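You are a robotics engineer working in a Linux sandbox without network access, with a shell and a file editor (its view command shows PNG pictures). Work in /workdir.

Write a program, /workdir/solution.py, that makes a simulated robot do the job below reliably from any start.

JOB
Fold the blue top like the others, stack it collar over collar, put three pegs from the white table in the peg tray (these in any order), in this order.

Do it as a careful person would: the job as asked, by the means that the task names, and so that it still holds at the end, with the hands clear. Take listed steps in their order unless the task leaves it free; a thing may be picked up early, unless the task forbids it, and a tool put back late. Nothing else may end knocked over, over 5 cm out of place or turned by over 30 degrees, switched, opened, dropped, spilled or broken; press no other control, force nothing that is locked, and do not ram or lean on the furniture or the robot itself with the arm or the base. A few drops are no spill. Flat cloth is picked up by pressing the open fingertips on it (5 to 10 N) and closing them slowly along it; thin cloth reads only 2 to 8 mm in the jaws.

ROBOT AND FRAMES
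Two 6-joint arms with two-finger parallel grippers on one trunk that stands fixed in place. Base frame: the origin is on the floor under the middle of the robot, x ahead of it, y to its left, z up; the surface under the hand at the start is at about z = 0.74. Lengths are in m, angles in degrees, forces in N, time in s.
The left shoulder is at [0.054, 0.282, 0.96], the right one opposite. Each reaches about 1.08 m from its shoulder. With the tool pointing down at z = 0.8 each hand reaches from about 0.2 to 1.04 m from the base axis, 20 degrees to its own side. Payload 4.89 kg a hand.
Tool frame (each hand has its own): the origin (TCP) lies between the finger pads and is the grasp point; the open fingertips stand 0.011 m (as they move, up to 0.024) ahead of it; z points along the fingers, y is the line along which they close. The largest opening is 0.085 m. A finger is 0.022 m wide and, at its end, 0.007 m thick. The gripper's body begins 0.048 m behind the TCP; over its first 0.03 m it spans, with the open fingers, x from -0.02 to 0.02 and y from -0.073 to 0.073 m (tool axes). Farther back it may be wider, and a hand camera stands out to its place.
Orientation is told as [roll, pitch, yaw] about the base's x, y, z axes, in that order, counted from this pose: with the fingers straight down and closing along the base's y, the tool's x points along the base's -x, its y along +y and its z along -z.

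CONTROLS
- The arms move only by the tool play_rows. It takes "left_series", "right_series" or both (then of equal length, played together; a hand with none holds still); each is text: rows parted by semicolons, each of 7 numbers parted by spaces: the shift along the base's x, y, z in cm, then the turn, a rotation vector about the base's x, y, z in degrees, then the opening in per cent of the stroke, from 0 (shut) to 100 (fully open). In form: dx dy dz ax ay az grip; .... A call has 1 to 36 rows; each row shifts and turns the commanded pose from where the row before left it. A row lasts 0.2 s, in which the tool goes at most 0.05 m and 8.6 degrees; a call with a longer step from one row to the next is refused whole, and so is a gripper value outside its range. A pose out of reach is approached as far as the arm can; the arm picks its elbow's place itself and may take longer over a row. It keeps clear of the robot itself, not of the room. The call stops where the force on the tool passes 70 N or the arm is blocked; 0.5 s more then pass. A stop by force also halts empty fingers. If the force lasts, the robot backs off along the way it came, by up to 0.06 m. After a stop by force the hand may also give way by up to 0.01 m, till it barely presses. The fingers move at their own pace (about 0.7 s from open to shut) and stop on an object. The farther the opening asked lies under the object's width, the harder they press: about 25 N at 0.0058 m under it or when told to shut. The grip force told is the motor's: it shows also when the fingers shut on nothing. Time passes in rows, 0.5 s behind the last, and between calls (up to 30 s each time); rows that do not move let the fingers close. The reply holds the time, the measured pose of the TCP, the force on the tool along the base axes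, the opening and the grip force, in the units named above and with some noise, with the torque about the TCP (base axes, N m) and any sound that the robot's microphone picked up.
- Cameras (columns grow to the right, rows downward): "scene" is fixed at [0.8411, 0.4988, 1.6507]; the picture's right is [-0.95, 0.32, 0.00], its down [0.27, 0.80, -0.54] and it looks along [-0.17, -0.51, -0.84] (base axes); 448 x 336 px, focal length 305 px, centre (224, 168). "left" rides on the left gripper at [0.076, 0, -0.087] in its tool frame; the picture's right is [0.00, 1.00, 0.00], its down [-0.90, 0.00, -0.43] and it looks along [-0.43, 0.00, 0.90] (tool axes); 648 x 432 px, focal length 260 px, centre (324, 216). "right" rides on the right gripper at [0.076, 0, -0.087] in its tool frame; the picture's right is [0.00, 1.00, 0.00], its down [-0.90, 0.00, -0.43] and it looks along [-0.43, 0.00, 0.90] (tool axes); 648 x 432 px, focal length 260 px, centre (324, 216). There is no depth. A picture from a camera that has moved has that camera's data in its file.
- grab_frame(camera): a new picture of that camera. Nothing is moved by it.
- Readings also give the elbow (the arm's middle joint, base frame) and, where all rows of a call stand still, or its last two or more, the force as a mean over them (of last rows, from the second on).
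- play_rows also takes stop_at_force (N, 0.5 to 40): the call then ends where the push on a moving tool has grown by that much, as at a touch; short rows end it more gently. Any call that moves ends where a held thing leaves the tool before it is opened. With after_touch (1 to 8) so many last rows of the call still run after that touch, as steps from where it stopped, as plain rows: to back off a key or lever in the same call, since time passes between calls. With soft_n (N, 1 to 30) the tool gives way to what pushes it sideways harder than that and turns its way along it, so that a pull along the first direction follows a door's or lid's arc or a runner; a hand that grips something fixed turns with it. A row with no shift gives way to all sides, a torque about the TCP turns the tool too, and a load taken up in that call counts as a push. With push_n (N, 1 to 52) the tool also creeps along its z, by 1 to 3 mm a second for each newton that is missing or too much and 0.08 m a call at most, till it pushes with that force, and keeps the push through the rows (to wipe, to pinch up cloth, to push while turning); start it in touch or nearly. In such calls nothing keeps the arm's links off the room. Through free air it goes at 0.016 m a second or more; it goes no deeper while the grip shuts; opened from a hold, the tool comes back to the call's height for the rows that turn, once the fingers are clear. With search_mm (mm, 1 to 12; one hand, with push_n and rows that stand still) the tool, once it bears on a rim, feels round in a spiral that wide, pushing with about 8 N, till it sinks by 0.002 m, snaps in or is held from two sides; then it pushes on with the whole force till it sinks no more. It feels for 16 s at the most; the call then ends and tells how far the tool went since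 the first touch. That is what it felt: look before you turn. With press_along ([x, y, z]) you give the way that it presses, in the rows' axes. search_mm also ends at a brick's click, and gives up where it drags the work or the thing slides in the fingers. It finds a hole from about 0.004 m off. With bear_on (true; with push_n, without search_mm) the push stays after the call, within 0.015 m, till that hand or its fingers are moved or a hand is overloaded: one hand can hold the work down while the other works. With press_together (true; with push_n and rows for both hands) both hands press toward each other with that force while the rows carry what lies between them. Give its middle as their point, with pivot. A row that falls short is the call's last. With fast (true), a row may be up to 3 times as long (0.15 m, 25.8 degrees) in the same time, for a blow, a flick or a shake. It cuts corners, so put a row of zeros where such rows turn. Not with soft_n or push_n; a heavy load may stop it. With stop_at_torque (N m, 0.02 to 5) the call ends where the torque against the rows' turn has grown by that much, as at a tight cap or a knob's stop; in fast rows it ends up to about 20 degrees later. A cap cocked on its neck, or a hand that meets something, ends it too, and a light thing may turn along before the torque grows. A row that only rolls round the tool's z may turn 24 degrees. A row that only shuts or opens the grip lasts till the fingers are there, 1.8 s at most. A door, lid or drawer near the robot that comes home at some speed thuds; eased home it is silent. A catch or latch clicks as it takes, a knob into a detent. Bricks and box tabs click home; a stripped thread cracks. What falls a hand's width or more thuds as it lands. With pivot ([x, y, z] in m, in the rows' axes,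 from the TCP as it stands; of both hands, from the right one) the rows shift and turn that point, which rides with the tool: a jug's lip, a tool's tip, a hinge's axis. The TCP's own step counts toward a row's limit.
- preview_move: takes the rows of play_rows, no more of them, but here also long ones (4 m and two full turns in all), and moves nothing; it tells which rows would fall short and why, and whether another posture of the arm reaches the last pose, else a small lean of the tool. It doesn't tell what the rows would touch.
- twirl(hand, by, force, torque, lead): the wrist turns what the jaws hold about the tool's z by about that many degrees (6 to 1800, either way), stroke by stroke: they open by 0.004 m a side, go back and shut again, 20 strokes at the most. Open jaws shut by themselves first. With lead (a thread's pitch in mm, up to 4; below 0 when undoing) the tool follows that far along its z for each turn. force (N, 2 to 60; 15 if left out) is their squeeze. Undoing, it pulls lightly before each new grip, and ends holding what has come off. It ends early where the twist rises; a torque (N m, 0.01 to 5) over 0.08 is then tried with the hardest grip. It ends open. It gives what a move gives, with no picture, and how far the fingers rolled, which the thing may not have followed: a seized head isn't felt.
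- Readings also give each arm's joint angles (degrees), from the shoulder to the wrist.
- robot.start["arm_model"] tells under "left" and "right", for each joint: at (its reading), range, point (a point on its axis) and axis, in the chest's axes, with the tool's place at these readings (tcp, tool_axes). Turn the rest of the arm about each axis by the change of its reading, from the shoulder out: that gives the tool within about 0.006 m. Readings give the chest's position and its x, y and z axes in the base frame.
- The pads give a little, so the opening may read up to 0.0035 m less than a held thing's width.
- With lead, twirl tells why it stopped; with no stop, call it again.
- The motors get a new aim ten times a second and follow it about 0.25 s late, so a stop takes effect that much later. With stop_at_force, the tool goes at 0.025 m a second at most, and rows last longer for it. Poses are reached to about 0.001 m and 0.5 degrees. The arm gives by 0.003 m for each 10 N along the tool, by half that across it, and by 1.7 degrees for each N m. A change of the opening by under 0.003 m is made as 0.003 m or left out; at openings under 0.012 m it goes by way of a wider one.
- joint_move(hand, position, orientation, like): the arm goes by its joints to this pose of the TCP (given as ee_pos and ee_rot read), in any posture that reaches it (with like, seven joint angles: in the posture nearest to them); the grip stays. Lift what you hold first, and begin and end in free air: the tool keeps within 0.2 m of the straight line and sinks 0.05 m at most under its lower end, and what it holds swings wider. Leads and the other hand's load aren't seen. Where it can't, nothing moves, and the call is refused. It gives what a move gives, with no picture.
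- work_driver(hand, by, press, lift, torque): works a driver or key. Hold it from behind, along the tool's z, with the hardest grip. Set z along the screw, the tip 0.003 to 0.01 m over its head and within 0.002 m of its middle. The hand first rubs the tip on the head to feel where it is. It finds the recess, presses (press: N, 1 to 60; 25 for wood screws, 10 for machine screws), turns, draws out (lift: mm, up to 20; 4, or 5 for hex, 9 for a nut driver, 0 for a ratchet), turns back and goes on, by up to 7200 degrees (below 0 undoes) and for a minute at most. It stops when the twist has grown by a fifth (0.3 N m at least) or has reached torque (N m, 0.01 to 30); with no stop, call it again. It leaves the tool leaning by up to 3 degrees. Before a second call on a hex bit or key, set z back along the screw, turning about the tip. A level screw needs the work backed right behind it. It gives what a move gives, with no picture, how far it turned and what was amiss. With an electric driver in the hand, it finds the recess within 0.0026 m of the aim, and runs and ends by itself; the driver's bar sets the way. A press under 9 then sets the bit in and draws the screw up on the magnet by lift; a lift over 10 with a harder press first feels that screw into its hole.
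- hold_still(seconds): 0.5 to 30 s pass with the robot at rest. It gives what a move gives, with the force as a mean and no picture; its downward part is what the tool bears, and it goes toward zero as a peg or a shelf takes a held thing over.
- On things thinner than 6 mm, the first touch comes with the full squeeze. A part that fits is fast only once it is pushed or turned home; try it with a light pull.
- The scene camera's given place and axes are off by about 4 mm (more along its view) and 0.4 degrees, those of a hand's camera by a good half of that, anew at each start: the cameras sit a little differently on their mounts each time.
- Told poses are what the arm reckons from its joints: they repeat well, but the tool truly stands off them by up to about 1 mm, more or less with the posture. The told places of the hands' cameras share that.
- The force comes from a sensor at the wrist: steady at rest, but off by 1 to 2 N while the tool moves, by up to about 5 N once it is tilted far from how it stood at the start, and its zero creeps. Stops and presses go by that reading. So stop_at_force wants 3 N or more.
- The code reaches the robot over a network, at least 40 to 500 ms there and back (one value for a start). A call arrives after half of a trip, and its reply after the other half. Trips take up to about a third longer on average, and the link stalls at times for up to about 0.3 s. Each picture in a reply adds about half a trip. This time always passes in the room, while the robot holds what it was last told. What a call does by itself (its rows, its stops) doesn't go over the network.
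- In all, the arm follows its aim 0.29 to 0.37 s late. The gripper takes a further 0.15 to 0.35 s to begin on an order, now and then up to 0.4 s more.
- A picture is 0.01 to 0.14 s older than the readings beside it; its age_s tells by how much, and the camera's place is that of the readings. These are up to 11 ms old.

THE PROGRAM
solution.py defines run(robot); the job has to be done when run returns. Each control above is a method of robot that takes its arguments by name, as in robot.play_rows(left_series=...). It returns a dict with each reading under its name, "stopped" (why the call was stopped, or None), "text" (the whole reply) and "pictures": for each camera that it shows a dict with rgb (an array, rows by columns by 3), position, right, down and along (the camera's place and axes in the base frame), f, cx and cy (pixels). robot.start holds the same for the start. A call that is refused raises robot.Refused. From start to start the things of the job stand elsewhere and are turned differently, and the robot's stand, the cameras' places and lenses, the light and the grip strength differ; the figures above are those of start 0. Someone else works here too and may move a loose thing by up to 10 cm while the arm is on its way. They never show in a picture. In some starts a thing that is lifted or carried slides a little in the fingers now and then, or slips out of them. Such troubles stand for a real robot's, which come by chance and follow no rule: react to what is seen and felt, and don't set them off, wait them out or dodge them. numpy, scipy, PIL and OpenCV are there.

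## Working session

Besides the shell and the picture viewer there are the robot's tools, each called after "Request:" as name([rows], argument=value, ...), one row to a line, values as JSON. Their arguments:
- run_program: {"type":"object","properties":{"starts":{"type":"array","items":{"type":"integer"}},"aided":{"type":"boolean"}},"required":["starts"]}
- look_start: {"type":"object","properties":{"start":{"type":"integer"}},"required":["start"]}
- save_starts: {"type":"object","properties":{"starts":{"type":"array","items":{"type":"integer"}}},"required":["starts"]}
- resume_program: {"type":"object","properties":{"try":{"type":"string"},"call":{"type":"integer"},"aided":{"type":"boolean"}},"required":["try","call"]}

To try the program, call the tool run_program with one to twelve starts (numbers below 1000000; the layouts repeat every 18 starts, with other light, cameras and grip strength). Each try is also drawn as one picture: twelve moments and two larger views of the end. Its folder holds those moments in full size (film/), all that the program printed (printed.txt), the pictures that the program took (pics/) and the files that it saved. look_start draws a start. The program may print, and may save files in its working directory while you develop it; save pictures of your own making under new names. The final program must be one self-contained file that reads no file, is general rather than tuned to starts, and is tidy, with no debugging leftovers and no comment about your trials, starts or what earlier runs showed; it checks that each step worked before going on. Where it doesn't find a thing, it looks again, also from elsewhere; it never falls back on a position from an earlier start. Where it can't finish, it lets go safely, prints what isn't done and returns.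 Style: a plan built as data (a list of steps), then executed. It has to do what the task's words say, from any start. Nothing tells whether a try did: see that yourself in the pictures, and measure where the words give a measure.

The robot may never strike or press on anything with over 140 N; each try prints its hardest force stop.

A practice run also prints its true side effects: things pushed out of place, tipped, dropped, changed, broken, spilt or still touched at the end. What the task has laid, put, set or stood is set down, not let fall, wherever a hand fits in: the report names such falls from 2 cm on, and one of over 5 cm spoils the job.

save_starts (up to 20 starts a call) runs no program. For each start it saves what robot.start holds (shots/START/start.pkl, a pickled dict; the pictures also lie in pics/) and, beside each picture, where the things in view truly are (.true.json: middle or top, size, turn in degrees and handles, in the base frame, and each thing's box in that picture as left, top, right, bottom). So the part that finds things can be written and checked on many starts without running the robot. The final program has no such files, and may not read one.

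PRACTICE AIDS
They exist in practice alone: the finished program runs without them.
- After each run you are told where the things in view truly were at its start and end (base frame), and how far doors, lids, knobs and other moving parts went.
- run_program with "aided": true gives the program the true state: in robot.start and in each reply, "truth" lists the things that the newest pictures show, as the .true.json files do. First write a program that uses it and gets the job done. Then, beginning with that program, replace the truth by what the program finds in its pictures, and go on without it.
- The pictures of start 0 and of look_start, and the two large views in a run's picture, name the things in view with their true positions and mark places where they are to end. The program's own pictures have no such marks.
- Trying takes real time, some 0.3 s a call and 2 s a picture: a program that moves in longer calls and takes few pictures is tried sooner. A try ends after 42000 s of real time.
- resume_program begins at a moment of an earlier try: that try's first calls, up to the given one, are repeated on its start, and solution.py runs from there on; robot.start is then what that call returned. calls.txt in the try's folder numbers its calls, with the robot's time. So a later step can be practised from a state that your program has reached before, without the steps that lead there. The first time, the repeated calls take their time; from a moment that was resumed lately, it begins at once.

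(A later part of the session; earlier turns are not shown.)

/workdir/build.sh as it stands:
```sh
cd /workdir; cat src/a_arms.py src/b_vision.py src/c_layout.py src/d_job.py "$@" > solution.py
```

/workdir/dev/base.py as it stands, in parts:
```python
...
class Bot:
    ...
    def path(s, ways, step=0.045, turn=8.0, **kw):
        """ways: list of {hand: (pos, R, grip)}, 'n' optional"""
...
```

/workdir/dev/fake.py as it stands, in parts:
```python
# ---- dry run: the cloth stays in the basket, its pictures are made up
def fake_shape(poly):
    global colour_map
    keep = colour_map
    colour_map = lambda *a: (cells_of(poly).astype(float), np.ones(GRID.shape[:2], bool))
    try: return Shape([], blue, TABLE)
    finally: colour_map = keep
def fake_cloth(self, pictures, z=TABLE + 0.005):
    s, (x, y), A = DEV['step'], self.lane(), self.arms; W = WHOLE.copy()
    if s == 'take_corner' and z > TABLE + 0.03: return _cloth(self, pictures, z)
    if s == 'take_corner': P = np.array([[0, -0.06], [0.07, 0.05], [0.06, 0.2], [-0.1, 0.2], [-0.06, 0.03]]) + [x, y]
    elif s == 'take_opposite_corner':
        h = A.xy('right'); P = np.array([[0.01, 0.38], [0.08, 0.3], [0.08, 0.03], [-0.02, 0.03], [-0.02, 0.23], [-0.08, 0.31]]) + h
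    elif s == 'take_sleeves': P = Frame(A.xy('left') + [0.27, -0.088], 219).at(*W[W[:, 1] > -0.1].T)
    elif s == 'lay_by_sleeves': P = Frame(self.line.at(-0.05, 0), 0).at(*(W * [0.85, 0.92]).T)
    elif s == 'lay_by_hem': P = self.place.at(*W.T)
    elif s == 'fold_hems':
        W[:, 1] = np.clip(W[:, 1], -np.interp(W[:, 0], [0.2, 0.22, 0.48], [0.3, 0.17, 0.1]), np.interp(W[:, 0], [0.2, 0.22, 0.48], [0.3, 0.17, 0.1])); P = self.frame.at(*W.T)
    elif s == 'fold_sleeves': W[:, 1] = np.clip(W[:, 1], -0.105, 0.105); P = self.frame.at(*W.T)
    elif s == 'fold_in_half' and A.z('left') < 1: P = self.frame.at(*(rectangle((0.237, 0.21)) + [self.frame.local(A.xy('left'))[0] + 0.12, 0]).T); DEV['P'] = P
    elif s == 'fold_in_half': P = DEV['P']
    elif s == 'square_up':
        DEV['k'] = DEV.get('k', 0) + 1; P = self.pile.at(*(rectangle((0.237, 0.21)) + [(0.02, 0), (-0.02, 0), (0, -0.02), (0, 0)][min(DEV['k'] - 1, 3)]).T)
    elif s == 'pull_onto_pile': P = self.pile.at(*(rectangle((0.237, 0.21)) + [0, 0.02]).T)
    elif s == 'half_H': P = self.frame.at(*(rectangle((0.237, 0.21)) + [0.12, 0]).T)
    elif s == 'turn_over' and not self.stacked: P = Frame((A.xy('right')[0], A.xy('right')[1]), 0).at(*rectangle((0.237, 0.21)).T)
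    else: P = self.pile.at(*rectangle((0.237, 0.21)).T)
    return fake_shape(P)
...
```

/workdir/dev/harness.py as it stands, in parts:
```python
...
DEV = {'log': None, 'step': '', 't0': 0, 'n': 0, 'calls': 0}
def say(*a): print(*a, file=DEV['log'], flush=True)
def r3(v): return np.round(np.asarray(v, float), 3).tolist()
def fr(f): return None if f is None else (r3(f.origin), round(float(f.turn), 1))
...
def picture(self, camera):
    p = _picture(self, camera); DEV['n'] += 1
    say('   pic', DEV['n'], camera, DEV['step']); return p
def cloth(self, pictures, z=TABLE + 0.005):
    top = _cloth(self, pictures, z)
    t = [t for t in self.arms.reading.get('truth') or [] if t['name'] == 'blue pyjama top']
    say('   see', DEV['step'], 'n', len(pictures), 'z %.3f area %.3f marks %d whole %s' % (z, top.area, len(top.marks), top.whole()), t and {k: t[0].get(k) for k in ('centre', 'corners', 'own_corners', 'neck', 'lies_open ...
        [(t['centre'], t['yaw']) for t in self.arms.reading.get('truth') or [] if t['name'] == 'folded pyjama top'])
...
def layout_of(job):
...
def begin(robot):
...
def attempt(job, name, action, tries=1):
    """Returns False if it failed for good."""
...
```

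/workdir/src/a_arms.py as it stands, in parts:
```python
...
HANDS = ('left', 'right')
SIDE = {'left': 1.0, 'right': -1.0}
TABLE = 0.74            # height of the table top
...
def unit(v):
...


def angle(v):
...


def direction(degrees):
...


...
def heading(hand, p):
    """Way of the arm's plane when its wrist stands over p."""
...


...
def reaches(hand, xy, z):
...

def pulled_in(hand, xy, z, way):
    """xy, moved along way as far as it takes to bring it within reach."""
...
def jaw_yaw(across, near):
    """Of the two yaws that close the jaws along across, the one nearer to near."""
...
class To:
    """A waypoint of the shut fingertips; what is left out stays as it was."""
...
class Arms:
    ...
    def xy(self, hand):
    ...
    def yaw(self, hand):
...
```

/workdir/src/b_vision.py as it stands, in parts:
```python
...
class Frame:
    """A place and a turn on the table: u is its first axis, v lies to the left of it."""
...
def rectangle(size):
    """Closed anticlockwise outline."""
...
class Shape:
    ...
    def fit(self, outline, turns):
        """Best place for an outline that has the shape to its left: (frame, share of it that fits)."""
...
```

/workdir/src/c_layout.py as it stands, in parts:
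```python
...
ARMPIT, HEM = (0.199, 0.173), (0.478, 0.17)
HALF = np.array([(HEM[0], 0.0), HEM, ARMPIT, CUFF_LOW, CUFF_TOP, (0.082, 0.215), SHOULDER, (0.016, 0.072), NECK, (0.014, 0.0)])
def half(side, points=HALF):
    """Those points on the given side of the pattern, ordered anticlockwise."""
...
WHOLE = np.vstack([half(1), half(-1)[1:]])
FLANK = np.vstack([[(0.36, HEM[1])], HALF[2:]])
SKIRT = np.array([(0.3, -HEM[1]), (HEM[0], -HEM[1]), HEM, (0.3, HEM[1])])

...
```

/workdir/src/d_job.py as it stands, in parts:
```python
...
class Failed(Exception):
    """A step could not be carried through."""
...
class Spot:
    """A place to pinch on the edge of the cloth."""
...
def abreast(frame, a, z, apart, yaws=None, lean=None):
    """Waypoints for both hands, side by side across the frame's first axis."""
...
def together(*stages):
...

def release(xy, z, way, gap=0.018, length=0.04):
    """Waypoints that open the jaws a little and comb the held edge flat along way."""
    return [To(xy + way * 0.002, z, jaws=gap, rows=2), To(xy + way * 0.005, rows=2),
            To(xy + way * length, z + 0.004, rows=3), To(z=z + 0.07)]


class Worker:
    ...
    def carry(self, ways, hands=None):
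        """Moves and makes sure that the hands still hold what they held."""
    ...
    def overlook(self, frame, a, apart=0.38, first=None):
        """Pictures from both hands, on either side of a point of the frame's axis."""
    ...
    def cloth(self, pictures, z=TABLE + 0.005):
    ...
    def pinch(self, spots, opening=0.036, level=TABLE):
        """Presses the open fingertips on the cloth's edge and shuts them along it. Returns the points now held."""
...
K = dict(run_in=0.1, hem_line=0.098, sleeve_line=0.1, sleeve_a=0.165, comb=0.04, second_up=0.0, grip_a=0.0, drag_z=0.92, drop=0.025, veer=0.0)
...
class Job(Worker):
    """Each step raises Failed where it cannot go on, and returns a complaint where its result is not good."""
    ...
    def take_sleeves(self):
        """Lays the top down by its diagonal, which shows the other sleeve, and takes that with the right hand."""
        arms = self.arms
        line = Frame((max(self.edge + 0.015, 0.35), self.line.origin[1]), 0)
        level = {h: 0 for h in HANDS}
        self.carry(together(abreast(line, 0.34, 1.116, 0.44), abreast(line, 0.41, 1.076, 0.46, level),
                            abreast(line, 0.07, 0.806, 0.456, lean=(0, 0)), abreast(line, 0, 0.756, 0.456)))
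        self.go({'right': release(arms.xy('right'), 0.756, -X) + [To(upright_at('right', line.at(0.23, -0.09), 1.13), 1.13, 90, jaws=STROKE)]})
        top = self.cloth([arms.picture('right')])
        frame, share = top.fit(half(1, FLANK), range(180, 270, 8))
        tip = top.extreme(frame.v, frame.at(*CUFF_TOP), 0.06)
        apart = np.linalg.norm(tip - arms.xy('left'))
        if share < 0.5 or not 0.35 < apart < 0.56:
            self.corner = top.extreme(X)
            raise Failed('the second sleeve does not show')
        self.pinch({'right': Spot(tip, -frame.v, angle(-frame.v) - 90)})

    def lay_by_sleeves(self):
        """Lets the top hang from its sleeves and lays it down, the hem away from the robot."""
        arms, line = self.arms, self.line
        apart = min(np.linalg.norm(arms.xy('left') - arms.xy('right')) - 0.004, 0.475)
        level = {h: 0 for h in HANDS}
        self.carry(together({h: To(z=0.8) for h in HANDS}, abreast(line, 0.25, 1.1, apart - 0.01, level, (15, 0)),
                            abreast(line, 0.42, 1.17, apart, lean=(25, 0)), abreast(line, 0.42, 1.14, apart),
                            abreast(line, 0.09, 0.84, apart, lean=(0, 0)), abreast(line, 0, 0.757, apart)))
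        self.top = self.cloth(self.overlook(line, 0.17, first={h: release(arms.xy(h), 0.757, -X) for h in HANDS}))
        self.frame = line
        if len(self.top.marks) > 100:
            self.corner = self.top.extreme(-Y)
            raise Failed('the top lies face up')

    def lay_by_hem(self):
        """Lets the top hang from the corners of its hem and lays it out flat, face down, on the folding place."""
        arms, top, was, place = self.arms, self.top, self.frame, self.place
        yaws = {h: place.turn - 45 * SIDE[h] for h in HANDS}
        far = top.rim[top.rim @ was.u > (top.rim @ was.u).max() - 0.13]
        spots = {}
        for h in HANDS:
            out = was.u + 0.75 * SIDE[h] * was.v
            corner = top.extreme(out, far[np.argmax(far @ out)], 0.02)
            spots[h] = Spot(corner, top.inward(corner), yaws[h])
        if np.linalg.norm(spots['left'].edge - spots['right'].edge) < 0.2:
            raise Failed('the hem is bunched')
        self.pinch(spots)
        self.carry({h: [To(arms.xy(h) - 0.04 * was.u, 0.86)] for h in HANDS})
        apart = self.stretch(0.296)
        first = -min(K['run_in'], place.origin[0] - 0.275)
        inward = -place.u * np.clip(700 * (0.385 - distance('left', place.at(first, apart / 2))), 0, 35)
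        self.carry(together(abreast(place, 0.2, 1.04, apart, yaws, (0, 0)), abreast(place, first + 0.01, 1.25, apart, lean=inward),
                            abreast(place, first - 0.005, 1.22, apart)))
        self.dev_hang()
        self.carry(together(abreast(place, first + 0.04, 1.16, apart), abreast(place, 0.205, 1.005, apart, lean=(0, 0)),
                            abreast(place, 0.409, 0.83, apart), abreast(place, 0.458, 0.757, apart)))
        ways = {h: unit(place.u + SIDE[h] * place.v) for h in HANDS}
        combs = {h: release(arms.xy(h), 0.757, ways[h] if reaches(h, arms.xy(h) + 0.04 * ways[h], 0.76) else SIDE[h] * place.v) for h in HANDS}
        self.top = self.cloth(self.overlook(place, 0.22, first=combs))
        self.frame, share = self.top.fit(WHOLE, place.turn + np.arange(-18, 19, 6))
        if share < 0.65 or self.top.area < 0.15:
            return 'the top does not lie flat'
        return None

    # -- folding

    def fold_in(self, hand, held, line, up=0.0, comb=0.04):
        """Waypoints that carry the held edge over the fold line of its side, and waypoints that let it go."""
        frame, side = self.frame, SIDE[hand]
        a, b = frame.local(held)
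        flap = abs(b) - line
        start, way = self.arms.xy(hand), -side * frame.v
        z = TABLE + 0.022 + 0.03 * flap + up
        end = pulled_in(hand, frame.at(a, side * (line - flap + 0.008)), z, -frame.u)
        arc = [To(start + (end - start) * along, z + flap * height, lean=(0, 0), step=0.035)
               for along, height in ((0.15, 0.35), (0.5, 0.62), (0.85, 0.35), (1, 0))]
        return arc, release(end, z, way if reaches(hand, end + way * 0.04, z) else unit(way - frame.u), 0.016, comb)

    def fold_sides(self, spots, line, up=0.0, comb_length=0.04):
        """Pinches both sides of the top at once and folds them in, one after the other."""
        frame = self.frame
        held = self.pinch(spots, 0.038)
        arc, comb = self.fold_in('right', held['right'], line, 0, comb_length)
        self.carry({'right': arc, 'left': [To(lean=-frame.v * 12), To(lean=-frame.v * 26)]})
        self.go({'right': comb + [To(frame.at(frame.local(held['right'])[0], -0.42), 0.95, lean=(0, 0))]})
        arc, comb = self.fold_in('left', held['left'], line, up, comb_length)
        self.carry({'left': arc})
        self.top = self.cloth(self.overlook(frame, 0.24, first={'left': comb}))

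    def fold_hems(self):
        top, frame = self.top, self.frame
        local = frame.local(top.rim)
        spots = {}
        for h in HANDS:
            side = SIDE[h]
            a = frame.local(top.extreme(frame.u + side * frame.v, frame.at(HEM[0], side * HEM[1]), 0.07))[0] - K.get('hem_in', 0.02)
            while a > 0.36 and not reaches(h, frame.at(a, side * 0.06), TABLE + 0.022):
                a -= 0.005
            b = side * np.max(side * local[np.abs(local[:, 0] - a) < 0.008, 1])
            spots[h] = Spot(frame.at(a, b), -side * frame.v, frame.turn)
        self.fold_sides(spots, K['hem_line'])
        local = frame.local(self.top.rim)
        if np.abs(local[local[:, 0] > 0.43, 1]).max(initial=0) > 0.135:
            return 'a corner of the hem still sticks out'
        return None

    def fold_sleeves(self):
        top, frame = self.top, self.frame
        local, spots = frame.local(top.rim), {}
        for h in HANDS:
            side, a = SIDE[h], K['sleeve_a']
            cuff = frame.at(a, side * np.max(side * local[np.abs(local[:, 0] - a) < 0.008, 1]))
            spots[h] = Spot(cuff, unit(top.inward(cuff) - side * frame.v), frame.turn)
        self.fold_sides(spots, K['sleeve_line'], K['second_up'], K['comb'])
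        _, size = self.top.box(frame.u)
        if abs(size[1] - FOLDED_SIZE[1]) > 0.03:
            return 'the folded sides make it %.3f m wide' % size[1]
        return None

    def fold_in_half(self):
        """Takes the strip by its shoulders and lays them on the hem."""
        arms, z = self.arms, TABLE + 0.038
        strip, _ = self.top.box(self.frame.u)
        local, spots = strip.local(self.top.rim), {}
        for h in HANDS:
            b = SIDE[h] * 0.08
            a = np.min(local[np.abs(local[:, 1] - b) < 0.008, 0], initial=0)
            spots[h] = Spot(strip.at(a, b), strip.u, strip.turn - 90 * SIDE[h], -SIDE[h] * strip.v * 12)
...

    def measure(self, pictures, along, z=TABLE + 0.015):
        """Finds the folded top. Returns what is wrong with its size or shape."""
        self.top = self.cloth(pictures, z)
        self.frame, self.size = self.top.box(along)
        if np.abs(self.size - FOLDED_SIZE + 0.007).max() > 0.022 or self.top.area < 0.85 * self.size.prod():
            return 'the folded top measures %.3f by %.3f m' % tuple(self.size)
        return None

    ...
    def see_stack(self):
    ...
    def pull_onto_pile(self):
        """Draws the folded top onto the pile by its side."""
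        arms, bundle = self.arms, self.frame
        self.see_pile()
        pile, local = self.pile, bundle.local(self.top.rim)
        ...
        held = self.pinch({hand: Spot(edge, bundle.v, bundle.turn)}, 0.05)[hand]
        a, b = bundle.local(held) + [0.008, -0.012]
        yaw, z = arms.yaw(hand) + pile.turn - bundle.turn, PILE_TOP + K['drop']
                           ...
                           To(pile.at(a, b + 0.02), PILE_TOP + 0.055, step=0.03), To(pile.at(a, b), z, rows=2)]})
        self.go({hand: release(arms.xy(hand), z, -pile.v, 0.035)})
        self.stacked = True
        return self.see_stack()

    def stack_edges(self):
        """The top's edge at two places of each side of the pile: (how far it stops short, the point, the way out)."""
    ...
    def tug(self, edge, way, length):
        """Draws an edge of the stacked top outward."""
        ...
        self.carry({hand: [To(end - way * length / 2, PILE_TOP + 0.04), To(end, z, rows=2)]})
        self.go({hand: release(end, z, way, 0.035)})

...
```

```bash
cd /workdir; cp -r src /tmp/src_r2; python3 - <<'EOF'
import re
p='src/d_job.py'; s=open(p).read()
def rep(a,b,n=1):
    global s
    assert s.count(a)>=1,a
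    s=s.replace(a,b) if n==0 else s.replace(a,b,n)
rep('''def release(xy, z, way, gap=0.018, length=0.04):
    """Waypoints that open the jaws a little and comb the held edge flat along way."""
    return [To(xy + way * 0.002, z, jaws=gap, rows=2), To(xy + way * 0.005, rows=2),
            To(xy + way * length, z + 0.004, rows=3), To(z=z + 0.07)]
''','''def release(hand, xy, z, way, gap=0.018):
    """Waypoints that open the jaws a little and comb the held edge flat along way."""
    end = pulled_in(hand, xy + way * 0.04, z + 0.004, -direction(heading(hand, xy)))
    return [To(xy + way * 0.002, z, jaws=gap, rows=2), To(xy + way * 0.005, rows=2), To(end, z + 0.004, rows=3), To(z=z + 0.07)]
''')
rep("release(arms.xy('right'), 0.756, -X)","release('right', arms.xy('right'), 0.756, -X)")
rep("{h: release(arms.xy(h), 0.757, -X) for h in HANDS}","{h: release(h, arms.xy(h), 0.757, -X) for h in HANDS}")
a=s.index("        first = -min(K['run_in']"); b=s.index("    # -- folding")
s=s[:a]+'''        self.carry(together(abreast(place, 0.2, 1.04, apart, yaws, (0, 0)), abreast(place, 0.01, 1.25, apart),
                            abreast(place, -0.005, 1.22, apart), abreast(place, 0.04, 1.16, apart),
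                            abreast(place, 0.409, 0.83, apart), abreast(place, 0.458, 0.757, apart)))
        combs = {h: release(h, arms.xy(h), 0.757, unit(place.u + SIDE[h] * place.v)) for h in HANDS}
        self.top = self.cloth(self.overlook(place, 0.22, first=combs))
        on_table = WHOLE if place.origin[0] > self.edge - 0.015 else BELOW_SHOULDERS
        self.frame, share = self.top.fit(on_table, place.turn + np.arange(-18, 19, 6))
        self.dev_note('share', share)
        if share < 0.65 or self.top.area < 0.15:
            return 'the top does not lie flat'
        return None

'''+s[b:]
rep("def fold_in(self, hand, held, line, up=0.0, comb=0.04):","def fold_in(self, hand, held, line):")
rep("z = TABLE + 0.022 + 0.03 * flap + up","z = TABLE + 0.022 + 0.03 * flap")
rep("return arc, release(end, z, way if reaches(hand, end + way * 0.04, z) else unit(way - frame.u), 0.016, comb)","return arc, release(hand, end, z, way, 0.016)")
rep("def fold_sides(self, spots, line, up=0.0, comb_length=0.04):","def fold_sides(self, spots, line):")
rep("held['right'], line, 0, comb_length)","held['right'], line)")
rep("held['left'], line, up, comb_length)","held['left'], line)")
rep("K.get('hem_in', 0.02)","0.04")
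rep("self.fold_sides(spots, K['sleeve_line'], K['second_up'], K['comb'])","self.fold_sides(spots, K['sleeve_line'])")
a=s.index("    def fold_in_half(self):"); b=s.index("    def measure(self")
s=s[:a]+'''    def strip(self):
        """Frame along the middle of the top once its sides are folded in."""
        a, b = self.frame.local(self.top.rim).T
        middles = [self.frame.at(at, np.mean([np.median(b[(np.abs(a - at) < 0.07) & (b * side > 0)]) for side in (1, -1)]))
                   for at in (0.15, 0.36)]
        return Frame(middles[0] - 0.15 * unit(middles[1] - middles[0]), angle(middles[1] - middles[0]))

    def take_shoulders(self, strip):
        """Pinches the near end of the strip with both hands. Returns how far along the strip they hold it, and how far apart."""
        local, spots = strip.local(self.top.rim), {}
        for h in HANDS:
            b = SIDE[h] * 0.08
            a = np.min(local[np.abs(local[:, 1] - b) < 0.008, 0], initial=0.15)
            spots[h] = Spot(strip.at(a, b), strip.u, strip.turn - 90 * SIDE[h], -SIDE[h] * strip.v * 12)
        overhangs = min(spot.edge[0] for spot in spots.values()) < self.edge + 0.02
        held = self.pinch(spots, 0.048, TABLE + 0.0015 * overhangs)
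        left, right = strip.local([held[h] for h in HANDS])
        return (left[0] + right[0]) / 2, left[1] - right[1] + 0.008

    def shoulder_ways(self, strip, apart, stages):
        return {h: [To(pulled_in(h, strip.at(a, SIDE[h] * apart / 2), z, -strip.u), z, jaw_yaw(strip.u, self.arms.yaw(h)), -SIDE[h] * strip.v * 12, step=0.04)
                    for a, z in stages] for h in HANDS}

    def fold_in_half(self):
        """Rolls the shoulders over onto the hem, low down so that the sleeves stay in."""
        arms, strip, z = self.arms, self.strip(), TABLE + 0.038
        local = strip.local(self.top.rim)
        hem = np.median(local[(np.abs(local[:, 1]) < 0.07) & (local[:, 0] > 0.3), 0])
        start, apart = self.take_shoulders(strip)
        overhang, stages = self.edge - strip.origin[0], []
        self.dev_note('strip', strip.origin, float(strip.turn), 'hem', hem, 'start', start, 'overhang', overhang)
        if overhang > 0.02:
            drawn = overhang + 0.02
            self.carry(self.shoulder_ways(strip, apart, [(start + 0.02, TABLE + 0.045), (start + drawn - 0.02, TABLE + 0.045), (start + drawn, TABLE + 0.024)]))
            combs = {h: release(h, arms.xy(h), TABLE + 0.024, -strip.u, 0.024) for h in HANDS}
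            self.top = self.cloth(self.overlook(strip, 0.24, first=combs))
            _, apart = self.take_shoulders(strip)
            start, stages = 0.06, [(0.055, TABLE + 0.03)]
        end, height = hem - K['short'], TABLE + K['roll']
        stages += [(start + 0.01, TABLE + 0.035), (start + 0.01 + K['roll'] / 2, height), (end - K['roll'] / 2, height), (end, z)]
        self.carry(self.shoulder_ways(strip, apart, stages))
        combs = {h: release(h, arms.xy(h), z, strip.u, 0.024) for h in HANDS}
        return self.measure(self.overlook(strip, end - 0.06, first=combs), strip.u)

'''+s[b:]
rep("bundle.local(held) + [0.008, -0.012]","bundle.local(held) + [-0.002, -0.012]")
rep("release(arms.xy(hand), z, -pile.v, 0.035)","release(hand, arms.xy(hand), z, -pile.v, 0.035)")
rep("release(end, z, way, 0.035)","release(hand, end, z, way, 0.035)")
s=re.sub(r"FOLD_LINE = .*\nK = dict.*\n","K = dict(hem_line=0.096, sleeve_line=0.096, sleeve_a=0.16, roll=0.07, short=0.052, grip_a=0.0, drag_z=0.92, drop=0.022, veer=0.0)\n",s)
open(p,'w').write(s)
p='src/c_layout.py'; s=open(p).read()
rep("SKIRT = np.array([(0.3, -HEM[1]), (HEM[0], -HEM[1]), HEM, (0.3, HEM[1])])","BELOW_SHOULDERS = np.vstack([half(-1, HALF[:6]), half(1, HALF[1:6])])")
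open(p,'w').write(s)
p='dev/harness.py'; s=open(p).read()
rep("say('   pic', DEV['n'], camera, DEV['step']); return p","""say('   pic', DEV['n'], camera, DEV['step'])
    if DEV.get('keep', True):
        import pickle
        with open('mypics.pkl', 'ab') as f: pickle.dump(dict({k: v for k, v in p.items() if k != 'rgb'}, step=DEV['step'], jpg=cv2.imencode('.jpg', p['rgb'], [cv2.IMWRITE_JPEG_QUALITY, 93])[1].tobytes()), f)
    return p""")
open(p,'w').write(s)
EOF
python3 - <<'EOF'
import sys; sys.path.insert(0,'/workdir')
exec(open('/workdir/src/a_arms.py').read()+open('/workdir/src/b_vision.py').read()+open('/workdir/src/c_layout.py').read())
print(WHOLE.round(3).tolist()); print(BELOW_SHOULDERS.round(3).tolist())
EOF
cat > dev/r3.py <<'EOF'

NAMES = 'hem_line sleeve_line sleeve_a roll short grip_a drag_z drop veer'.split()
VARIANTS = {
    0: (.096, .096, .16, .07, .052, 0, .92, .022, 0),
    2: (.096, .096, .145, .05, .045, 0, .90, .022, 0),
    3: (.096, .093, .16, .09, .085, -0.01, .92, .022, 0),
    4: (.096, .096, .145, .11, .052, 0, .94, .022, 0),
    6: (.093, .093, .16, .05, .052, -0.01, .92, .022, 0.02),
    8: (.096, .096, .175, .07, .045, 0, .90, .022, 0),
    9: (.093, .096, .145, .09, .052, 0, .92, .022, 0),
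    11: (.096, .093, .16, .11, .085, -0.01, .90, .022, 0),
    13: (.096, .096, .16, .05, .085, 0, .94, .022, 0),
    14: (.096, .096, .16, .07, .052, 0, .92, .022, 0),
    5: (.093, .093, .145, .09, .045, -0.01, .94, .022, 0.02),
    10: (.096, .096, .175, .11, .045, 0, .92, .022, 0)}
def edges(job): say('   note edges', r3([e[0] for e in job.stack_edges()]))
def rule_tug(job):
    edges(job)
    short, edge, way = max(job.stack_edges(), key=lambda e: e[0])
    if short < 0.012: raise Failed('no tug needed')
    job.tug(edge, way, short + 0.006); c = job.see_stack(); edges(job); return c
def run(robot):
    job = begin(robot)
    if not attempt(job, 'survey', Job.survey, 2): return
    k = layout_of(job); K.update(zip(NAMES, VARIANTS.get(k, VARIANTS[0])))
    say('LAYOUT', k, list(K.values()), 'edge', r3([job.edge, job.end]), 'pile', fr(job.pile), 'tray', fr(job.tray), 'place', fr(job.place), 'line', fr(job.line), 'spot', job.tray_spot)
    attempt(job, 'park_pegs', Job.park_pegs, 4); attempt(job, 'make_room', Job.make_room, 2)
    late = lambda s: time.time() - DEV['t0'] > s
    go = lambda name: not late(8500) and attempt(job, name, getattr(Job, name))
    for i in range(4):
        if all(go(n) for n in 'take_corner take_opposite_corner take_sleeves lay_by_sleeves lay_by_hem'.split()): break
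        if late(3500) or i == 3: return
    for n in 'fold_hems fold_sleeves fold_in_half pull_onto_pile'.split():
        if not go(n): return
    for f in (rule_tug, rule_tug):
        if late(7300) or not attempt(job, 'tug', f): break
EOF
python3 - <<'EOF'
p='/workdir/dev/fake.py'; s=open(p).read()
s=s.replace("elif s == 'fold_in_half' and A.z('left') < 1: P = self.frame.at(*(rectangle((0.237, 0.21)) + [self.frame.local(A.xy('left'))[0] + 0.12, 0]).T); DEV['P'] = P\n    elif s == 'fold_in_half': P = DEV['P']",
"elif s == 'fold_in_half' and self.frame.local(A.xy('left'))[0] < 0.27: W[:, 1] = np.clip(W[:, 1], -0.105, 0.105); W[:, 0] = np.maximum(W[:, 0], 0.1); P = self.frame.at(*W.T)\n    elif s == 'fold_in_half': P = self.frame.at(*(rectangle((0.237, 0.21)) + [0.36, 0]).T)")
s=s.replace("def fake_shape(poly):","DEV['keep'] = False\ndef fake_shape(poly):")
open(p,'w').write(s)
EOF
sh build.sh dev/harness.py dev/fake.py dev/r3.py; (python3 dev/m2.py 0 2 3 4 6 8 > /tmp/m_a.txt 2>&1 & python3 dev/m2.py 9 11 13 14 5 10 > /tmp/m_b.txt 2>&1; wait); cut -c1-260 /tmp/m_a.txt /tmp/m_b.txt
```

```text
[[0.478, 0.0], [0.478, 0.17], [0.199, 0.173], [0.212, 0.2], [0.13, 0.272], [0.082, 0.215], [0.049, 0.153], [0.016, 0.072], [0.0, 0.056], [0.014, 0.0], [0.0, -0.056], [0.016, -0.072], [0.049, -0.153], [0.082, -0.215], [0.13, -0.272], [0.212, -0.2], [0.199, -0.173], [0.478, -0.17], [0.478, -0.0]]
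[[0.082, -0.215], [0.13, -0.272], [0.212, -0.2], [0.199, -0.173], [0.478, -0.17], [0.478, -0.0], [0.478, 0.17], [0.199, 0.173], [0.212, 0.2], [0.13, 0.272], [0.082, 0.215]]
0 t 236 pics 33
   LAYOUT 0 [0.096, 0.096, 0.16, 0.07, 0.052, 0, 0.92, 0.022, 0] edge [0.6, 0.69] pile ([0.88, -0.52], -0.0) tray ([0.789, -0.216], 38.3) place ([0.61, 0.0], 0.0) line ([0.63, 0.0], 0.0) spot [ 0.67799997 -0.34999999]
   FAILED tug no tug needed
2 t 200 pics 29
   LAYOUT 2 [0.096, 0.096, 0.145, 0.05, 0.045, 0, 0.9, 0.022, 0] edge [0.2, 1.09] pile ([0.553, 0.031], 5.0) tray ([0.54, -0.271], 23.4) place ([0.33, 0.461], -15.0) line ([0.35, 0.418], 0.0) spot None
   FAILED tug no tug needed
3 t 211 pics 30
   LAYOUT 3 [0.096, 0.093, 0.16, 0.09, 0.085, -0.01, 0.92, 0.022, 0] edge [0.25, 0.94] pile ([0.569, -0.218], 13.0) tray ([0.333, -0.322], -99.1) place ([0.3, 0.172], 0.0) line ([0.35, 0.156], 0.0) spot None
   FAILED tug no tug needed
4 t 211 pics 30
   LAYOUT 4 [0.096, 0.096, 0.145, 0.11, 0.052, 0, 0.94, 0.022, 0] edge [0.3, 1.14] pile ([0.647, 0.028], -1.0) tray ([0.503, -0.197], -33.7) place ([0.32, 0.428], -10.0) line ([0.35, 0.356], 0.0) spot None
   FAILED tug no tug needed
6 t 214 pics 30
   LAYOUT 6 [0.093, 0.093, 0.16, 0.05, 0.052, -0.01, 0.92, 0.022, 0.02] edge [0.2, 1.09] pile ([0.495, 0.033], 4.1) tray ([0.37, -0.28], 19.8) place ([0.35, 0.473], -20.0) line ([0.35, 0.426], 0.0) spot None
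   FAILED tug no tug needed
8 t 206 pics 30
   LAYOUT 8 [0.096, 0.096, 0.175, 0.07, 0.045, 0, 0.9, 0.022, 0] edge [0.3, 0.99] pile ([0.616, -0.138], 1.2) tray ([0.4, -0.42], 20.0) place ([0.32, 0.252], -5.0) line ([0.35, 0.19], 0.0) spot None
   FAILED tug no tug needed
9 t 222 pics 31
   LAYOUT 9 [0.093, 0.096, 0.145, 0.09, 0.052, 0, 0.92, 0.022, 0] edge [0.35, 1.04] pile ([0.57, -0.097], -5.0) tray ([0.609, -0.334], -36.3) place ([0.38, 0.353], -20.0) line ([0.38, 0.31], 0.0) spot None
   FAILED tug no tug needed
11 t 227 pics 32
   LAYOUT 11 [0.096, 0.093, 0.16, 0.11, 0.085, -0.01, 0.9, 0.022, 0] edge [0.6, 0.79] pile ([0.887, -0.299], 0.9) tray ([0.74, -0.529], -50.4) place ([0.6, 0.101], -5.0) line ([0.63, 0.028], 0.0) spot None
   FAILED tug no tug needed
13 t 226 pics 31
   LAYOUT 13 [0.096, 0.096, 0.16, 0.05, 0.085, 0, 0.94, 0.022, 0] edge [0.35, 1.14] pile ([0.692, 0.007], -17.1) tray ([0.521, -0.231], -65.4) place ([0.38, 0.427], -15.0) line ([0.38, 0.366], 0.0) spot None
   FAILED tug no tug needed
14 t 221 pics 33
   LAYOUT 14 [0.096, 0.096, 0.16, 0.07, 0.052, 0, 0.92, 0.022, 0] edge [0.65, 0.84] pile ([0.973, -0.248], 8.1) tray ([0.739, -0.497], -74.0) place ([0.59, 0.082], 0.0) line ([0.68, 0.094], 0.0) spot None
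   FAILED tug no tug needed
5 t 212 pics 31
   LAYOUT 5 [0.093, 0.093, 0.145, 0.09, 0.045, -0.01, 0.94, 0.022, 0.02] edge [0.55, 0.84] pile ([0.948, -0.205], 1.9) tray ([0.752, -0.551], 62.2) place ([0.56, 0.115], 0.0) line ([0.58, 0.122], 0.0) spot None
   FAILED tug no tug needed
    lay_by_hem    BAD call 32 {'near': (np.float64(0.023), 'upper', 'cam', 13, array([0.36, 0.62, 1.24]), array([0.28, 0.33, 1.24]))}
10 t 199 pics 29
   LAYOUT 10 [0.096, 0.096, 0.175, 0.11, 0.045, 0, 0.92, 0.022, 0] edge [0.25, 1.09] pile ([0.589, 0.047], -16.8) tray ([0.333, -0.184], 86.4) place ([0.33, 0.477], -15.0) line ([0.35, 0.404], 0.0) spot None
   FAILED tug no tug needed
```

```bash
cd /workdir; sh build.sh dev/harness.py dev/r3.py; python3 -c "import ast;ast.parse(open('solution.py').read())"
```

```text
(no output)
```

Request:
run_program(starts=[36,20,21,40,42,26,27,29,31,50,41,46], aided=true)

```text
start 36: the program ran to its end; ended at 318 s after 116 calls; force stops 0; side effects: none; picture: runs/016_start36/film.png
truly, at the start (base frame, m): blue pyjama top middle [0.898, 0.334, 0.771], its own corners (two of the hem, then the upper outer ends) [[0.822, 0.246, 0.746], [0.936, 0.314, 0.746], [0.906, 0.325, 0.75], [0.801, 0.316, 0.745]], the middle of its top edge [0.928, 0.396, 0.748], 22% lying open; peg middle [0.658, -0.399, 0.748], turned -128.0 degrees; pot top [0.789, -0.216, 0.744], turned 38.0 degrees; peg middle [0.926, -0.133, 0.748], turned -178.0 degrees; peg middle [0.768, -0.041, 0.748], turned -19.0 degrees; peg tray middle [0.789, -0.216, 0.76], turned 38.0 degrees
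truly, at the end (base frame, m): blue pyjama top middle [0.887, -0.452, 0.782], its own corners (two of the hem, then the upper outer ends) [[0.965, -0.33, 0.761], [0.979, -0.366, 0.774], [0.856, -0.618, 0.741], [0.837, -0.408, 0.795]], the middle of its top edge [0.989, -0.433, 0.804], 33% lying open; peg middle [0.667, -0.501, 0.748], turned -128.0 degrees; pot top [0.676, -0.346, 0.744], turned 37.0 degrees; peg middle [0.665, -0.604, 0.748], turned -19.0 degrees; peg middle [0.829, -0.687, 0.748], turned -178.0 degrees; folded pyjama top middle [0.876, -0.518, 0.771], turned -84.0 degrees; folded pyjama top middle [0.875, -0.513, 0.75], turned -92.0 degrees; wash basket middle [0.898, 0.43, 0.767], turned 0.0 degrees; peg tray middle [0.676, -0.346, 0.76], turned 37.0 degrees

start 20: the program ran to its end; ended at 263 s after 90 calls; force stops 0; side effects: none; picture: runs/016_start20/film.png
truly, at the start (base frame, m): blue pyjama top middle [0.521, 0.725, 0.771], its own corners (two of the hem, then the upper outer ends) [[0.494, 0.612, 0.746], [0.565, 0.725, 0.746], [0.533, 0.721, 0.75], [0.444, 0.664, 0.745]], the middle of its top edge [0.519, 0.794, 0.748], 22% lying open; peg middle [0.259, -0.065, 0.748], turned 15.0 degrees; pot top [0.54, -0.272, 0.744], turned 23.0 degrees; peg middle [0.279, 0.137, 0.748], turned -161.0 degrees; peg middle [0.394, 0.375, 0.748], turned 95.0 degrees; folded pyjama top middle [0.553, 0.031, 0.771], turned -85.0 degrees; wash basket middle [0.522, 0.725, 0.767], turned 13.0 degrees; folded pyjama top middle [0.555, 0.026, 0.75], turned -87.0 degrees
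truly, at the end (base frame, m): blue pyjama top middle [0.537, 0.032, 0.795], its own corners (two of the hem, then the upper outer ends) [[0.659, 0.049, 0.802], [0.648, -0.014, 0.799], [0.523, 0.024, 0.786], [0.51, 0.076, 0.786]], the middle of its top edge [0.625, 0.024, 0.799], 27% lying open; peg middle [0.362, -0.133, 0.748], turned 95.0 degrees; pot top [0.54, -0.272, 0.744], turned 23.0 degrees; peg middle [0.279, 0.137, 0.748], turned -161.0 degrees; peg middle [0.259, -0.065, 0.748], turned 15.0 degrees; folded pyjama top middle [0.553, 0.031, 0.771], turned -85.0 degrees; folded pyjama top middle [0.555, 0.026, 0.75], turned -87.0 degrees

start 21: the program ran to its end; ended at 318 s after 100 calls; force stops 0; side effects: none; picture: runs/016_start21/film.png
truly, at the start (base frame, m): blue pyjama top middle [0.483, 0.48, 0.771], its own corners (two of the hem, then the upper outer ends) [[0.413, 0.386, 0.746], [0.523, 0.462, 0.746], [0.492, 0.471, 0.75], [0.387, 0.455, 0.745]], the middle of its top edge [0.509, 0.543, 0.748], 21% lying open; peg middle [0.358, 0.174, 0.748], turned 46.0 degrees; pot top [0.333, -0.322, 0.744], turned 81.0 degrees; peg middle [0.501, 0.058, 0.748], turned -64.0 degrees; peg middle [0.328, -0.486, 0.748], turned 47.0 degrees; wash basket middle [0.483, 0.479, 0.767], turned -10.0 degrees; folded pyjama top middle [0.569, -0.218, 0.771], turned -77.0 degrees; folded pyjama top middle [0.572, -0.219, 0.75], turned -80.0 degrees
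truly, at the end (base frame, m): blue pyjama top middle [0.554, -0.216, 0.796], its own corners (two of the hem, then the upper outer ends) [[0.654, -0.173, 0.794], [0.671, -0.24, 0.79], [0.546, -0.245, 0.786], [0.514, -0.18, 0.786]], the middle of its top edge [0.662, -0.203, 0.797], 27% lying open; peg middle [0.446, -0.43, 0.748], turned 46.0 degrees; pot top [0.333, -0.322, 0.744], turned 81.0 degrees; peg middle [0.553, -0.417, 0.748], turned -64.0 degrees; peg middle [0.328, -0.486, 0.748], turned 47.0 degrees; folded pyjama top middle [0.569, -0.218, 0.771], turned -77.0 degrees; folded pyjama top middle [0.572, -0.219, 0.75], turned -80.0 degrees; peg tray middle [0.333, -0.322, 0.76], turned 81.0 degrees

start 40: the program ran to its end; ended at 332 s after 108 calls; force stops 0; side effects: none; picture: runs/016_start40/film.png
truly, at the start (base frame, m): blue pyjama top middle [0.589, 0.789, 0.771], its own corners (two of the hem, then the upper outer ends) [[0.556, 0.677, 0.746], [0.633, 0.787, 0.746], [0.601, 0.784, 0.75], [0.508, 0.732, 0.745]], the middle of its top edge [0.591, 0.858, 0.748], 21% lying open; peg middle [0.363, -0.054, 0.748], turned -60.0 degrees; pot top [0.503, -0.197, 0.744], turned -33.0 degrees; peg middle [0.494, 0.336, 0.748], turned -97.0 degrees; peg middle [0.475, 0.239, 0.748], turned 147.0 degrees; folded pyjama top middle [0.647, 0.028, 0.771], turned -91.0 degrees; wash basket middle [0.589, 0.789, 0.767], turned 10.0 degrees; folded pyjama top middle [0.644, 0.019, 0.75], turned -94.0 degrees; peg tray middle [0.503, -0.197, 0.76], turned -33.0 degrees
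truly, at the end (base frame, m): blue pyjama top middle [0.635, 0.033, 0.794], its own corners (two of the hem, then the upper outer ends) [[0.74, 0.173, 0.776], [0.728, -0.001, 0.799], [0.595, -0.016, 0.786], [0.636, 0.15, 0.785]], the middle of its top edge [0.741, 0.007, 0.799], 29% lying open; peg middle [0.435, 0.04, 0.748], turned -98.0 degrees; pot top [0.503, -0.197, 0.744], turned -33.0 degrees; peg middle [0.645, -0.163, 0.748], turned 149.0 degrees; peg middle [0.363, -0.054, 0.748], turned -60.0 degrees; folded pyjama top middle [0.647, 0.028, 0.771], turned -91.0 degrees; folded pyjama top middle [0.644, 0.018, 0.75], turned -93.0 degrees; peg tray middle [0.503, -0.197, 0.76], turned -33.0 degrees

start 42: the program ran to its end; ended at 191 s after 59 calls; force stops 0; side effects: none; picture: runs/016_start42/film.png
truly, at the start (base frame, m): blue pyjama top middle [0.552, 0.636, 0.771], its own corners (two of the hem, then the upper outer ends) [[0.5, 0.531, 0.746], [0.594, 0.626, 0.746], [0.562, 0.629, 0.75], [0.462, 0.593, 0.745]], the middle of its top edge [0.565, 0.703, 0.748], 21% lying open; peg middle [0.449, 0.308, 0.748], turned 75.0 degrees; pot top [0.37, -0.282, 0.744], turned 114.0 degrees; peg middle [0.303, 0.14, 0.748], turned 165.0 degrees; peg middle [0.32, 0.259, 0.748], turned 38.0 degrees; folded pyjama top middle [0.495, 0.033, 0.771], turned -86.0 degrees; folded pyjama top middle [0.495, 0.027, 0.75], turned -89.0 degrees; wash basket middle [0.552, 0.635, 0.767], turned 1.0 degrees
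truly, at the end (base frame, m): blue pyjama top middle [0.442, 0.448, 0.75], its own corners (two of the hem, then the upper outer ends) [[0.59, 0.584, 0.751], [0.518, 0.266, 0.75], [0.339, 0.285, 0.741], [0.445, 0.627, 0.741]], the middle of its top edge [0.327, 0.471, 0.742], 53% lying open; peg middle [0.455, -0.162, 0.748], turned 38.0 degrees; pot top [0.37, -0.282, 0.744], turned 114.0 degrees; peg middle [0.556, -0.158, 0.748], turned 75.0 degrees; peg middle [0.303, 0.14, 0.748], turned 165.0 degrees; folded pyjama top middle [0.495, 0.033, 0.771], turned -86.0 degrees; folded pyjama top middle [0.495, 0.027, 0.75], turned -89.0 degrees; wash basket middle [0.551, 0.855, 0.767], turned 0.0 degrees

start 26: the program ran to its end; ended at 255 s after 95 calls; force stops 0; side effects: none; picture: runs/016_start26/film.png
truly, at the start (base frame, m): blue pyjama top middle [0.563, 0.582, 0.771], its own corners (two of the hem, then the upper outer ends) [[0.471, 0.51, 0.746], [0.597, 0.555, 0.746], [0.57, 0.571, 0.75], [0.464, 0.582, 0.745]], the middle of its top edge [0.604, 0.637, 0.748], 21% lying open; peg middle [0.406, -0.255, 0.748], turned -73.0 degrees; pot top [0.401, -0.422, 0.744], turned 173.0 degrees; peg middle [0.41, -0.035, 0.748], turned 9.0 degrees; peg middle [0.595, 0.149, 0.748], turned 114.0 degrees; wash basket middle [0.563, 0.581, 0.767], turned -25.0 degrees; folded pyjama top middle [0.616, -0.138, 0.771], turned -89.0 degrees; folded pyjama top middle [0.614, -0.146, 0.75], turned -91.0 degrees
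truly, at the end (base frame, m): blue pyjama top middle [0.599, -0.139, 0.794], its own corners (two of the hem, then the upper outer ends) [[0.715, -0.112, 0.79], [0.694, -0.189, 0.798], [0.628, -0.15, 0.789], [0.605, -0.12, 0.796]], the middle of its top edge [0.713, -0.154, 0.791], 27% lying open; peg middle [0.391, -0.169, 0.748], turned 10.0 degrees; pot top [0.401, -0.422, 0.744], turned 173.0 degrees; peg middle [0.531, -0.334, 0.748], turned 113.0 degrees; peg middle [0.406, -0.255, 0.748], turned -73.0 degrees; folded pyjama top middle [0.613, -0.156, 0.771], turned -92.0 degrees; folded pyjama top middle [0.614, -0.146, 0.75], turned -91.0 degrees

start 27: the program ran to its end; ended at 317 s after 111 calls; force stops 0; side effects: none; picture: runs/016_start27/film.png
truly, at the start (base frame, m): blue pyjama top middle [0.712, 0.567, 0.771], its own corners (two of the hem, then the upper outer ends) [[0.661, 0.462, 0.746], [0.754, 0.557, 0.746], [0.722, 0.56, 0.75], [0.623, 0.524, 0.745]], the middle of its top edge [0.725, 0.634, 0.748], 21% lying open; peg middle [0.705, 0.059, 0.748], turned 73.0 degrees; pot top [0.609, -0.334, 0.744], turned -36.0 degrees; peg middle [0.564, 0.212, 0.748], turned 22.0 degrees; peg middle [0.457, 0.118, 0.748], turned -88.0 degrees; folded pyjama top middle [0.57, -0.097, 0.771], turned -95.0 degrees; folded pyjama top middle [0.567, -0.109, 0.75], turned -97.0 degrees; peg tray middle [0.609, -0.334, 0.76], turned -36.0 degrees; wash basket middle [0.712, 0.566, 0.767], turned 1.0 degrees
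truly, at the end (base frame, m): blue pyjama top middle [0.56, -0.089, 0.795], its own corners (two of the hem, then the upper outer ends) [[0.677, 0.038, 0.765], [0.653, -0.152, 0.799], [0.54, -0.071, 0.786], [0.543, -0.009, 0.789]], the middle of its top edge [0.661, -0.114, 0.801], 29% lying open; peg middle [0.475, -0.278, 0.748], turned -89.0 degrees; pot top [0.609, -0.334, 0.744], turned -36.0 degrees; peg middle [0.794, -0.112, 0.748], turned 24.0 degrees; peg middle [0.761, -0.218, 0.748], turned 75.0 degrees; folded pyjama top middle [0.57, -0.097, 0.771], turned -95.0 degrees; folded pyjama top middle [0.567, -0.109, 0.75], turned -97.0 degrees; peg tray middle [0.609, -0.334, 0.76], turned -36.0 degrees

start 29: the program ran to its end; ended at 365 s after 115 calls; force stops 0; side effects: none; picture: runs/016_start29/film.png
truly, at the start (base frame, m): blue pyjama top middle [0.814, 0.394, 0.771], its own corners (two of the hem, then the upper outer ends) [[0.741, 0.303, 0.746], [0.853, 0.376, 0.746], [0.823, 0.385, 0.75], [0.718, 0.372, 0.745]], the middle of its top edge [0.841, 0.457, 0.748], 21% lying open; peg middle [0.908, -0.103, 0.748], turned 92.0 degrees; pot top [0.74, -0.529, 0.744], turned -50.0 degrees; peg middle [0.703, -0.193, 0.748], turned -171.0 degrees; peg middle [0.765, -0.001, 0.748], turned -163.0 degrees; folded pyjama top middle [0.887, -0.299, 0.771], turned -89.0 degrees; peg tray middle [0.74, -0.529, 0.76], turned -50.0 degrees; folded pyjama top middle [0.885, -0.307, 0.75], turned -91.0 degrees
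truly, at the end (base frame, m): blue pyjama top middle [0.875, -0.283, 0.797], its own corners (two of the hem, then the upper outer ends) [[0.983, -0.237, 0.804], [0.969, -0.3, 0.795], [0.891, -0.274, 0.792], [0.869, -0.314, 0.798]], the middle of its top edge [0.979, -0.259, 0.798], 25% lying open; peg middle [0.675, -0.364, 0.748], turned -169.0 degrees; pot top [0.74, -0.529, 0.744], turned -50.0 degrees; peg middle [0.876, -0.493, 0.748], turned -162.0 degrees; peg middle [0.864, -0.607, 0.748], turned 94.0 degrees; folded pyjama top middle [0.888, -0.305, 0.771], turned -86.0 degrees; folded pyjama top middle [0.885, -0.307, 0.75], turned -91.0 degrees; peg tray middle [0.74, -0.529, 0.76], turned -50.0 degrees; wash basket middle [0.813, 0.538, 0.767], turned 0.0 degrees

start 31: the program ran to its end; ended at 321 s after 107 calls; force stops 0; side effects: none; picture: runs/016_start31/film.png
truly, at the start (base frame, m): blue pyjama top middle [0.669, 0.686, 0.771], its own corners (two of the hem, then the upper outer ends) [[0.658, 0.57, 0.746], [0.712, 0.692, 0.746], [0.681, 0.684, 0.75], [0.601, 0.614, 0.745]], the middle of its top edge [0.657, 0.754, 0.748], 21% lying open; peg middle [0.43, 0.381, 0.748], turned 39.0 degrees; pot top [0.521, -0.231, 0.744], turned -65.0 degrees; peg middle [0.666, 0.375, 0.748], turned 20.0 degrees; peg middle [0.582, 0.387, 0.748], turned 20.0 degrees; folded pyjama top middle [0.692, 0.007, 0.771], turned -107.0 degrees; folded pyjama top middle [0.687, -0.002, 0.75], turned -109.0 degrees; peg tray middle [0.521, -0.231, 0.76], turned -65.0 degrees
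truly, at the end (base frame, m): blue pyjama top middle [0.672, 0.041, 0.798], its own corners (two of the hem, then the upper outer ends) [[0.805, 0.007, 0.783], [0.699, -0.111, 0.798], [0.695, 0.04, 0.804], [0.653, 0.056, 0.786]], the middle of its top edge [0.784, 0.036, 0.792], 26% lying open; peg middle [0.465, 0.04, 0.748], turned 40.0 degrees; pot top [0.521, -0.231, 0.744], turned -65.0 degrees; peg middle [0.45, -0.066, 0.748], turned 20.0 degrees; peg middle [0.636, -0.179, 0.748], turned 21.0 degrees; folded pyjama top middle [0.689, -0.007, 0.771], turned -105.0 degrees; folded pyjama top middle [0.687, -0.01, 0.75], turned -108.0 degrees

start 50: the program ran to its end; ended at 279 s after 105 calls; force stops 0; side effects: none; picture: runs/016_start50/film.png
truly, at the start (base frame, m): blue pyjama top middle [0.98, 0.384, 0.771], its own corners (two of the hem, then the upper outer ends) [[0.901, 0.298, 0.746], [1.017, 0.363, 0.746], [0.988, 0.375, 0.75], [0.882, 0.368, 0.745]], the middle of its top edge [1.011, 0.445, 0.748], 21% lying open; peg middle [0.713, -0.041, 0.748], turned 119.0 degrees; pot top [0.739, -0.497, 0.744], turned -74.0 degrees; peg middle [0.872, -0.043, 0.748], turned -69.0 degrees; peg middle [0.717, -0.367, 0.748], turned 134.0 degrees; peg tray middle [0.739, -0.497, 0.76], turned -74.0 degrees; folded pyjama top middle [0.972, -0.248, 0.771], turned -82.0 degrees
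truly, at the end (base frame, m): blue pyjama top middle [0.958, -0.256, 0.795], its own corners (two of the hem, then the upper outer ends) [[1.026, -0.21, 0.79], [1.014, -0.266, 0.793], [0.972, -0.228, 0.787], [0.937, -0.178, 0.804]], the middle of its top edge [1.083, -0.247, 0.783], 29% lying open; peg middle [0.758, -0.261, 0.748], turned 118.0 degrees; pot top [0.739, -0.497, 0.744], turned -74.0 degrees; peg middle [0.866, -0.455, 0.748], turned -68.0 degrees; peg middle [0.717, -0.367, 0.748], turned 134.0 degrees; folded pyjama top middle [0.987, -0.261, 0.771], turned -77.0 degrees; folded pyjama top middle [0.968, -0.281, 0.75], turned -92.0 degrees; peg tray middle [0.739, -0.497, 0.76], turned -74.0 degrees

start 41: the program ran to its end; ended at 284 s after 104 calls; force stops 0; side effects: none; picture: runs/016_start41/film.png
truly, at the start (base frame, m): blue pyjama top middle [0.743, 0.411, 0.771], its own corners (two of the hem, then the upper outer ends) [[0.686, 0.309, 0.746], [0.785, 0.398, 0.746], [0.753, 0.403, 0.75], [0.652, 0.373, 0.745]], the middle of its top edge [0.761, 0.477, 0.748], 22% lying open; peg middle [0.617, -0.015, 0.748], turned -107.0 degrees; pot top [0.752, -0.551, 0.744], turned -118.0 degrees; peg middle [0.607, -0.279, 0.748], turned -89.0 degrees; peg middle [0.721, -0.06, 0.748], turned -121.0 degrees; wash basket middle [0.743, 0.41, 0.767], turned -3.0 degrees
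truly, at the end (base frame, m): blue pyjama top middle [0.929, -0.182, 0.795], its own corners (two of the hem, then the upper outer ends) [[1.041, -0.102, 0.794], [1.01, -0.206, 0.794], [0.924, -0.152, 0.788], [0.927, -0.118, 0.788]], the middle of its top edge [1.04, -0.195, 0.783], 27% lying open; peg middle [0.721, -0.281, 0.748], turned -108.0 degrees; pot top [0.752, -0.551, 0.744], turned -118.0 degrees; peg middle [0.724, -0.373, 0.748], turned -122.0 degrees; peg middle [0.607, -0.279, 0.748], turned -89.0 degrees; folded pyjama top middle [0.954, -0.186, 0.771], turned -86.0 degrees; folded pyjama top middle [0.955, -0.192, 0.75], turned -88.0 degrees; wash basket middle [0.743, 0.54, 0.767], turned 0.0 degrees

start 46: the program ran to its end; ended at 159 s after 54 calls; force stops 0; side effects: none; picture: runs/016_start46/film.png
truly, at the start (base frame, m): blue pyjama top middle [0.546, 0.681, 0.771], its own corners (two of the hem, then the upper outer ends) [[0.54, 0.564, 0.746], [0.588, 0.688, 0.746], [0.558, 0.678, 0.75], [0.481, 0.606, 0.745]], the middle of its top edge [0.531, 0.747, 0.748], 21% lying open; peg middle [0.464, -0.298, 0.748], turned -100.0 degrees; pot top [0.333, -0.184, 0.744], turned -94.0 degrees; peg middle [0.302, 0.211, 0.748], turned 176.0 degrees; peg middle [0.339, 0.018, 0.748], turned -69.0 degrees; folded pyjama top middle [0.588, 0.047, 0.771], turned -107.0 degrees; folded pyjama top middle [0.584, 0.039, 0.75], turned -110.0 degrees; wash basket middle [0.546, 0.68, 0.767], turned 24.0 degrees; peg tray middle [0.333, -0.184, 0.76], turned -94.0 degrees
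truly, at the end (base frame, m): blue pyjama top middle [0.444, 0.432, 0.75], its own corners (two of the hem, then the upper outer ends) [[0.599, 0.548, 0.751], [0.516, 0.245, 0.742], [0.344, 0.267, 0.741], [0.428, 0.623, 0.747]], the middle of its top edge [0.304, 0.459, 0.742], 55% lying open; peg middle [0.461, -0.116, 0.748], turned 177.0 degrees; pot top [0.333, -0.184, 0.744], turned -94.0 degrees; peg middle [0.339, 0.018, 0.748], turned -69.0 degrees; peg middle [0.464, -0.298, 0.748], turned -100.0 degrees; folded pyjama top middle [0.588, 0.047, 0.771], turned -107.0 degrees; folded pyjama top middle [0.584, 0.039, 0.75], turned -110.0 degrees; wash basket middle [0.547, 0.859, 0.767], turned 0.0 degrees
```

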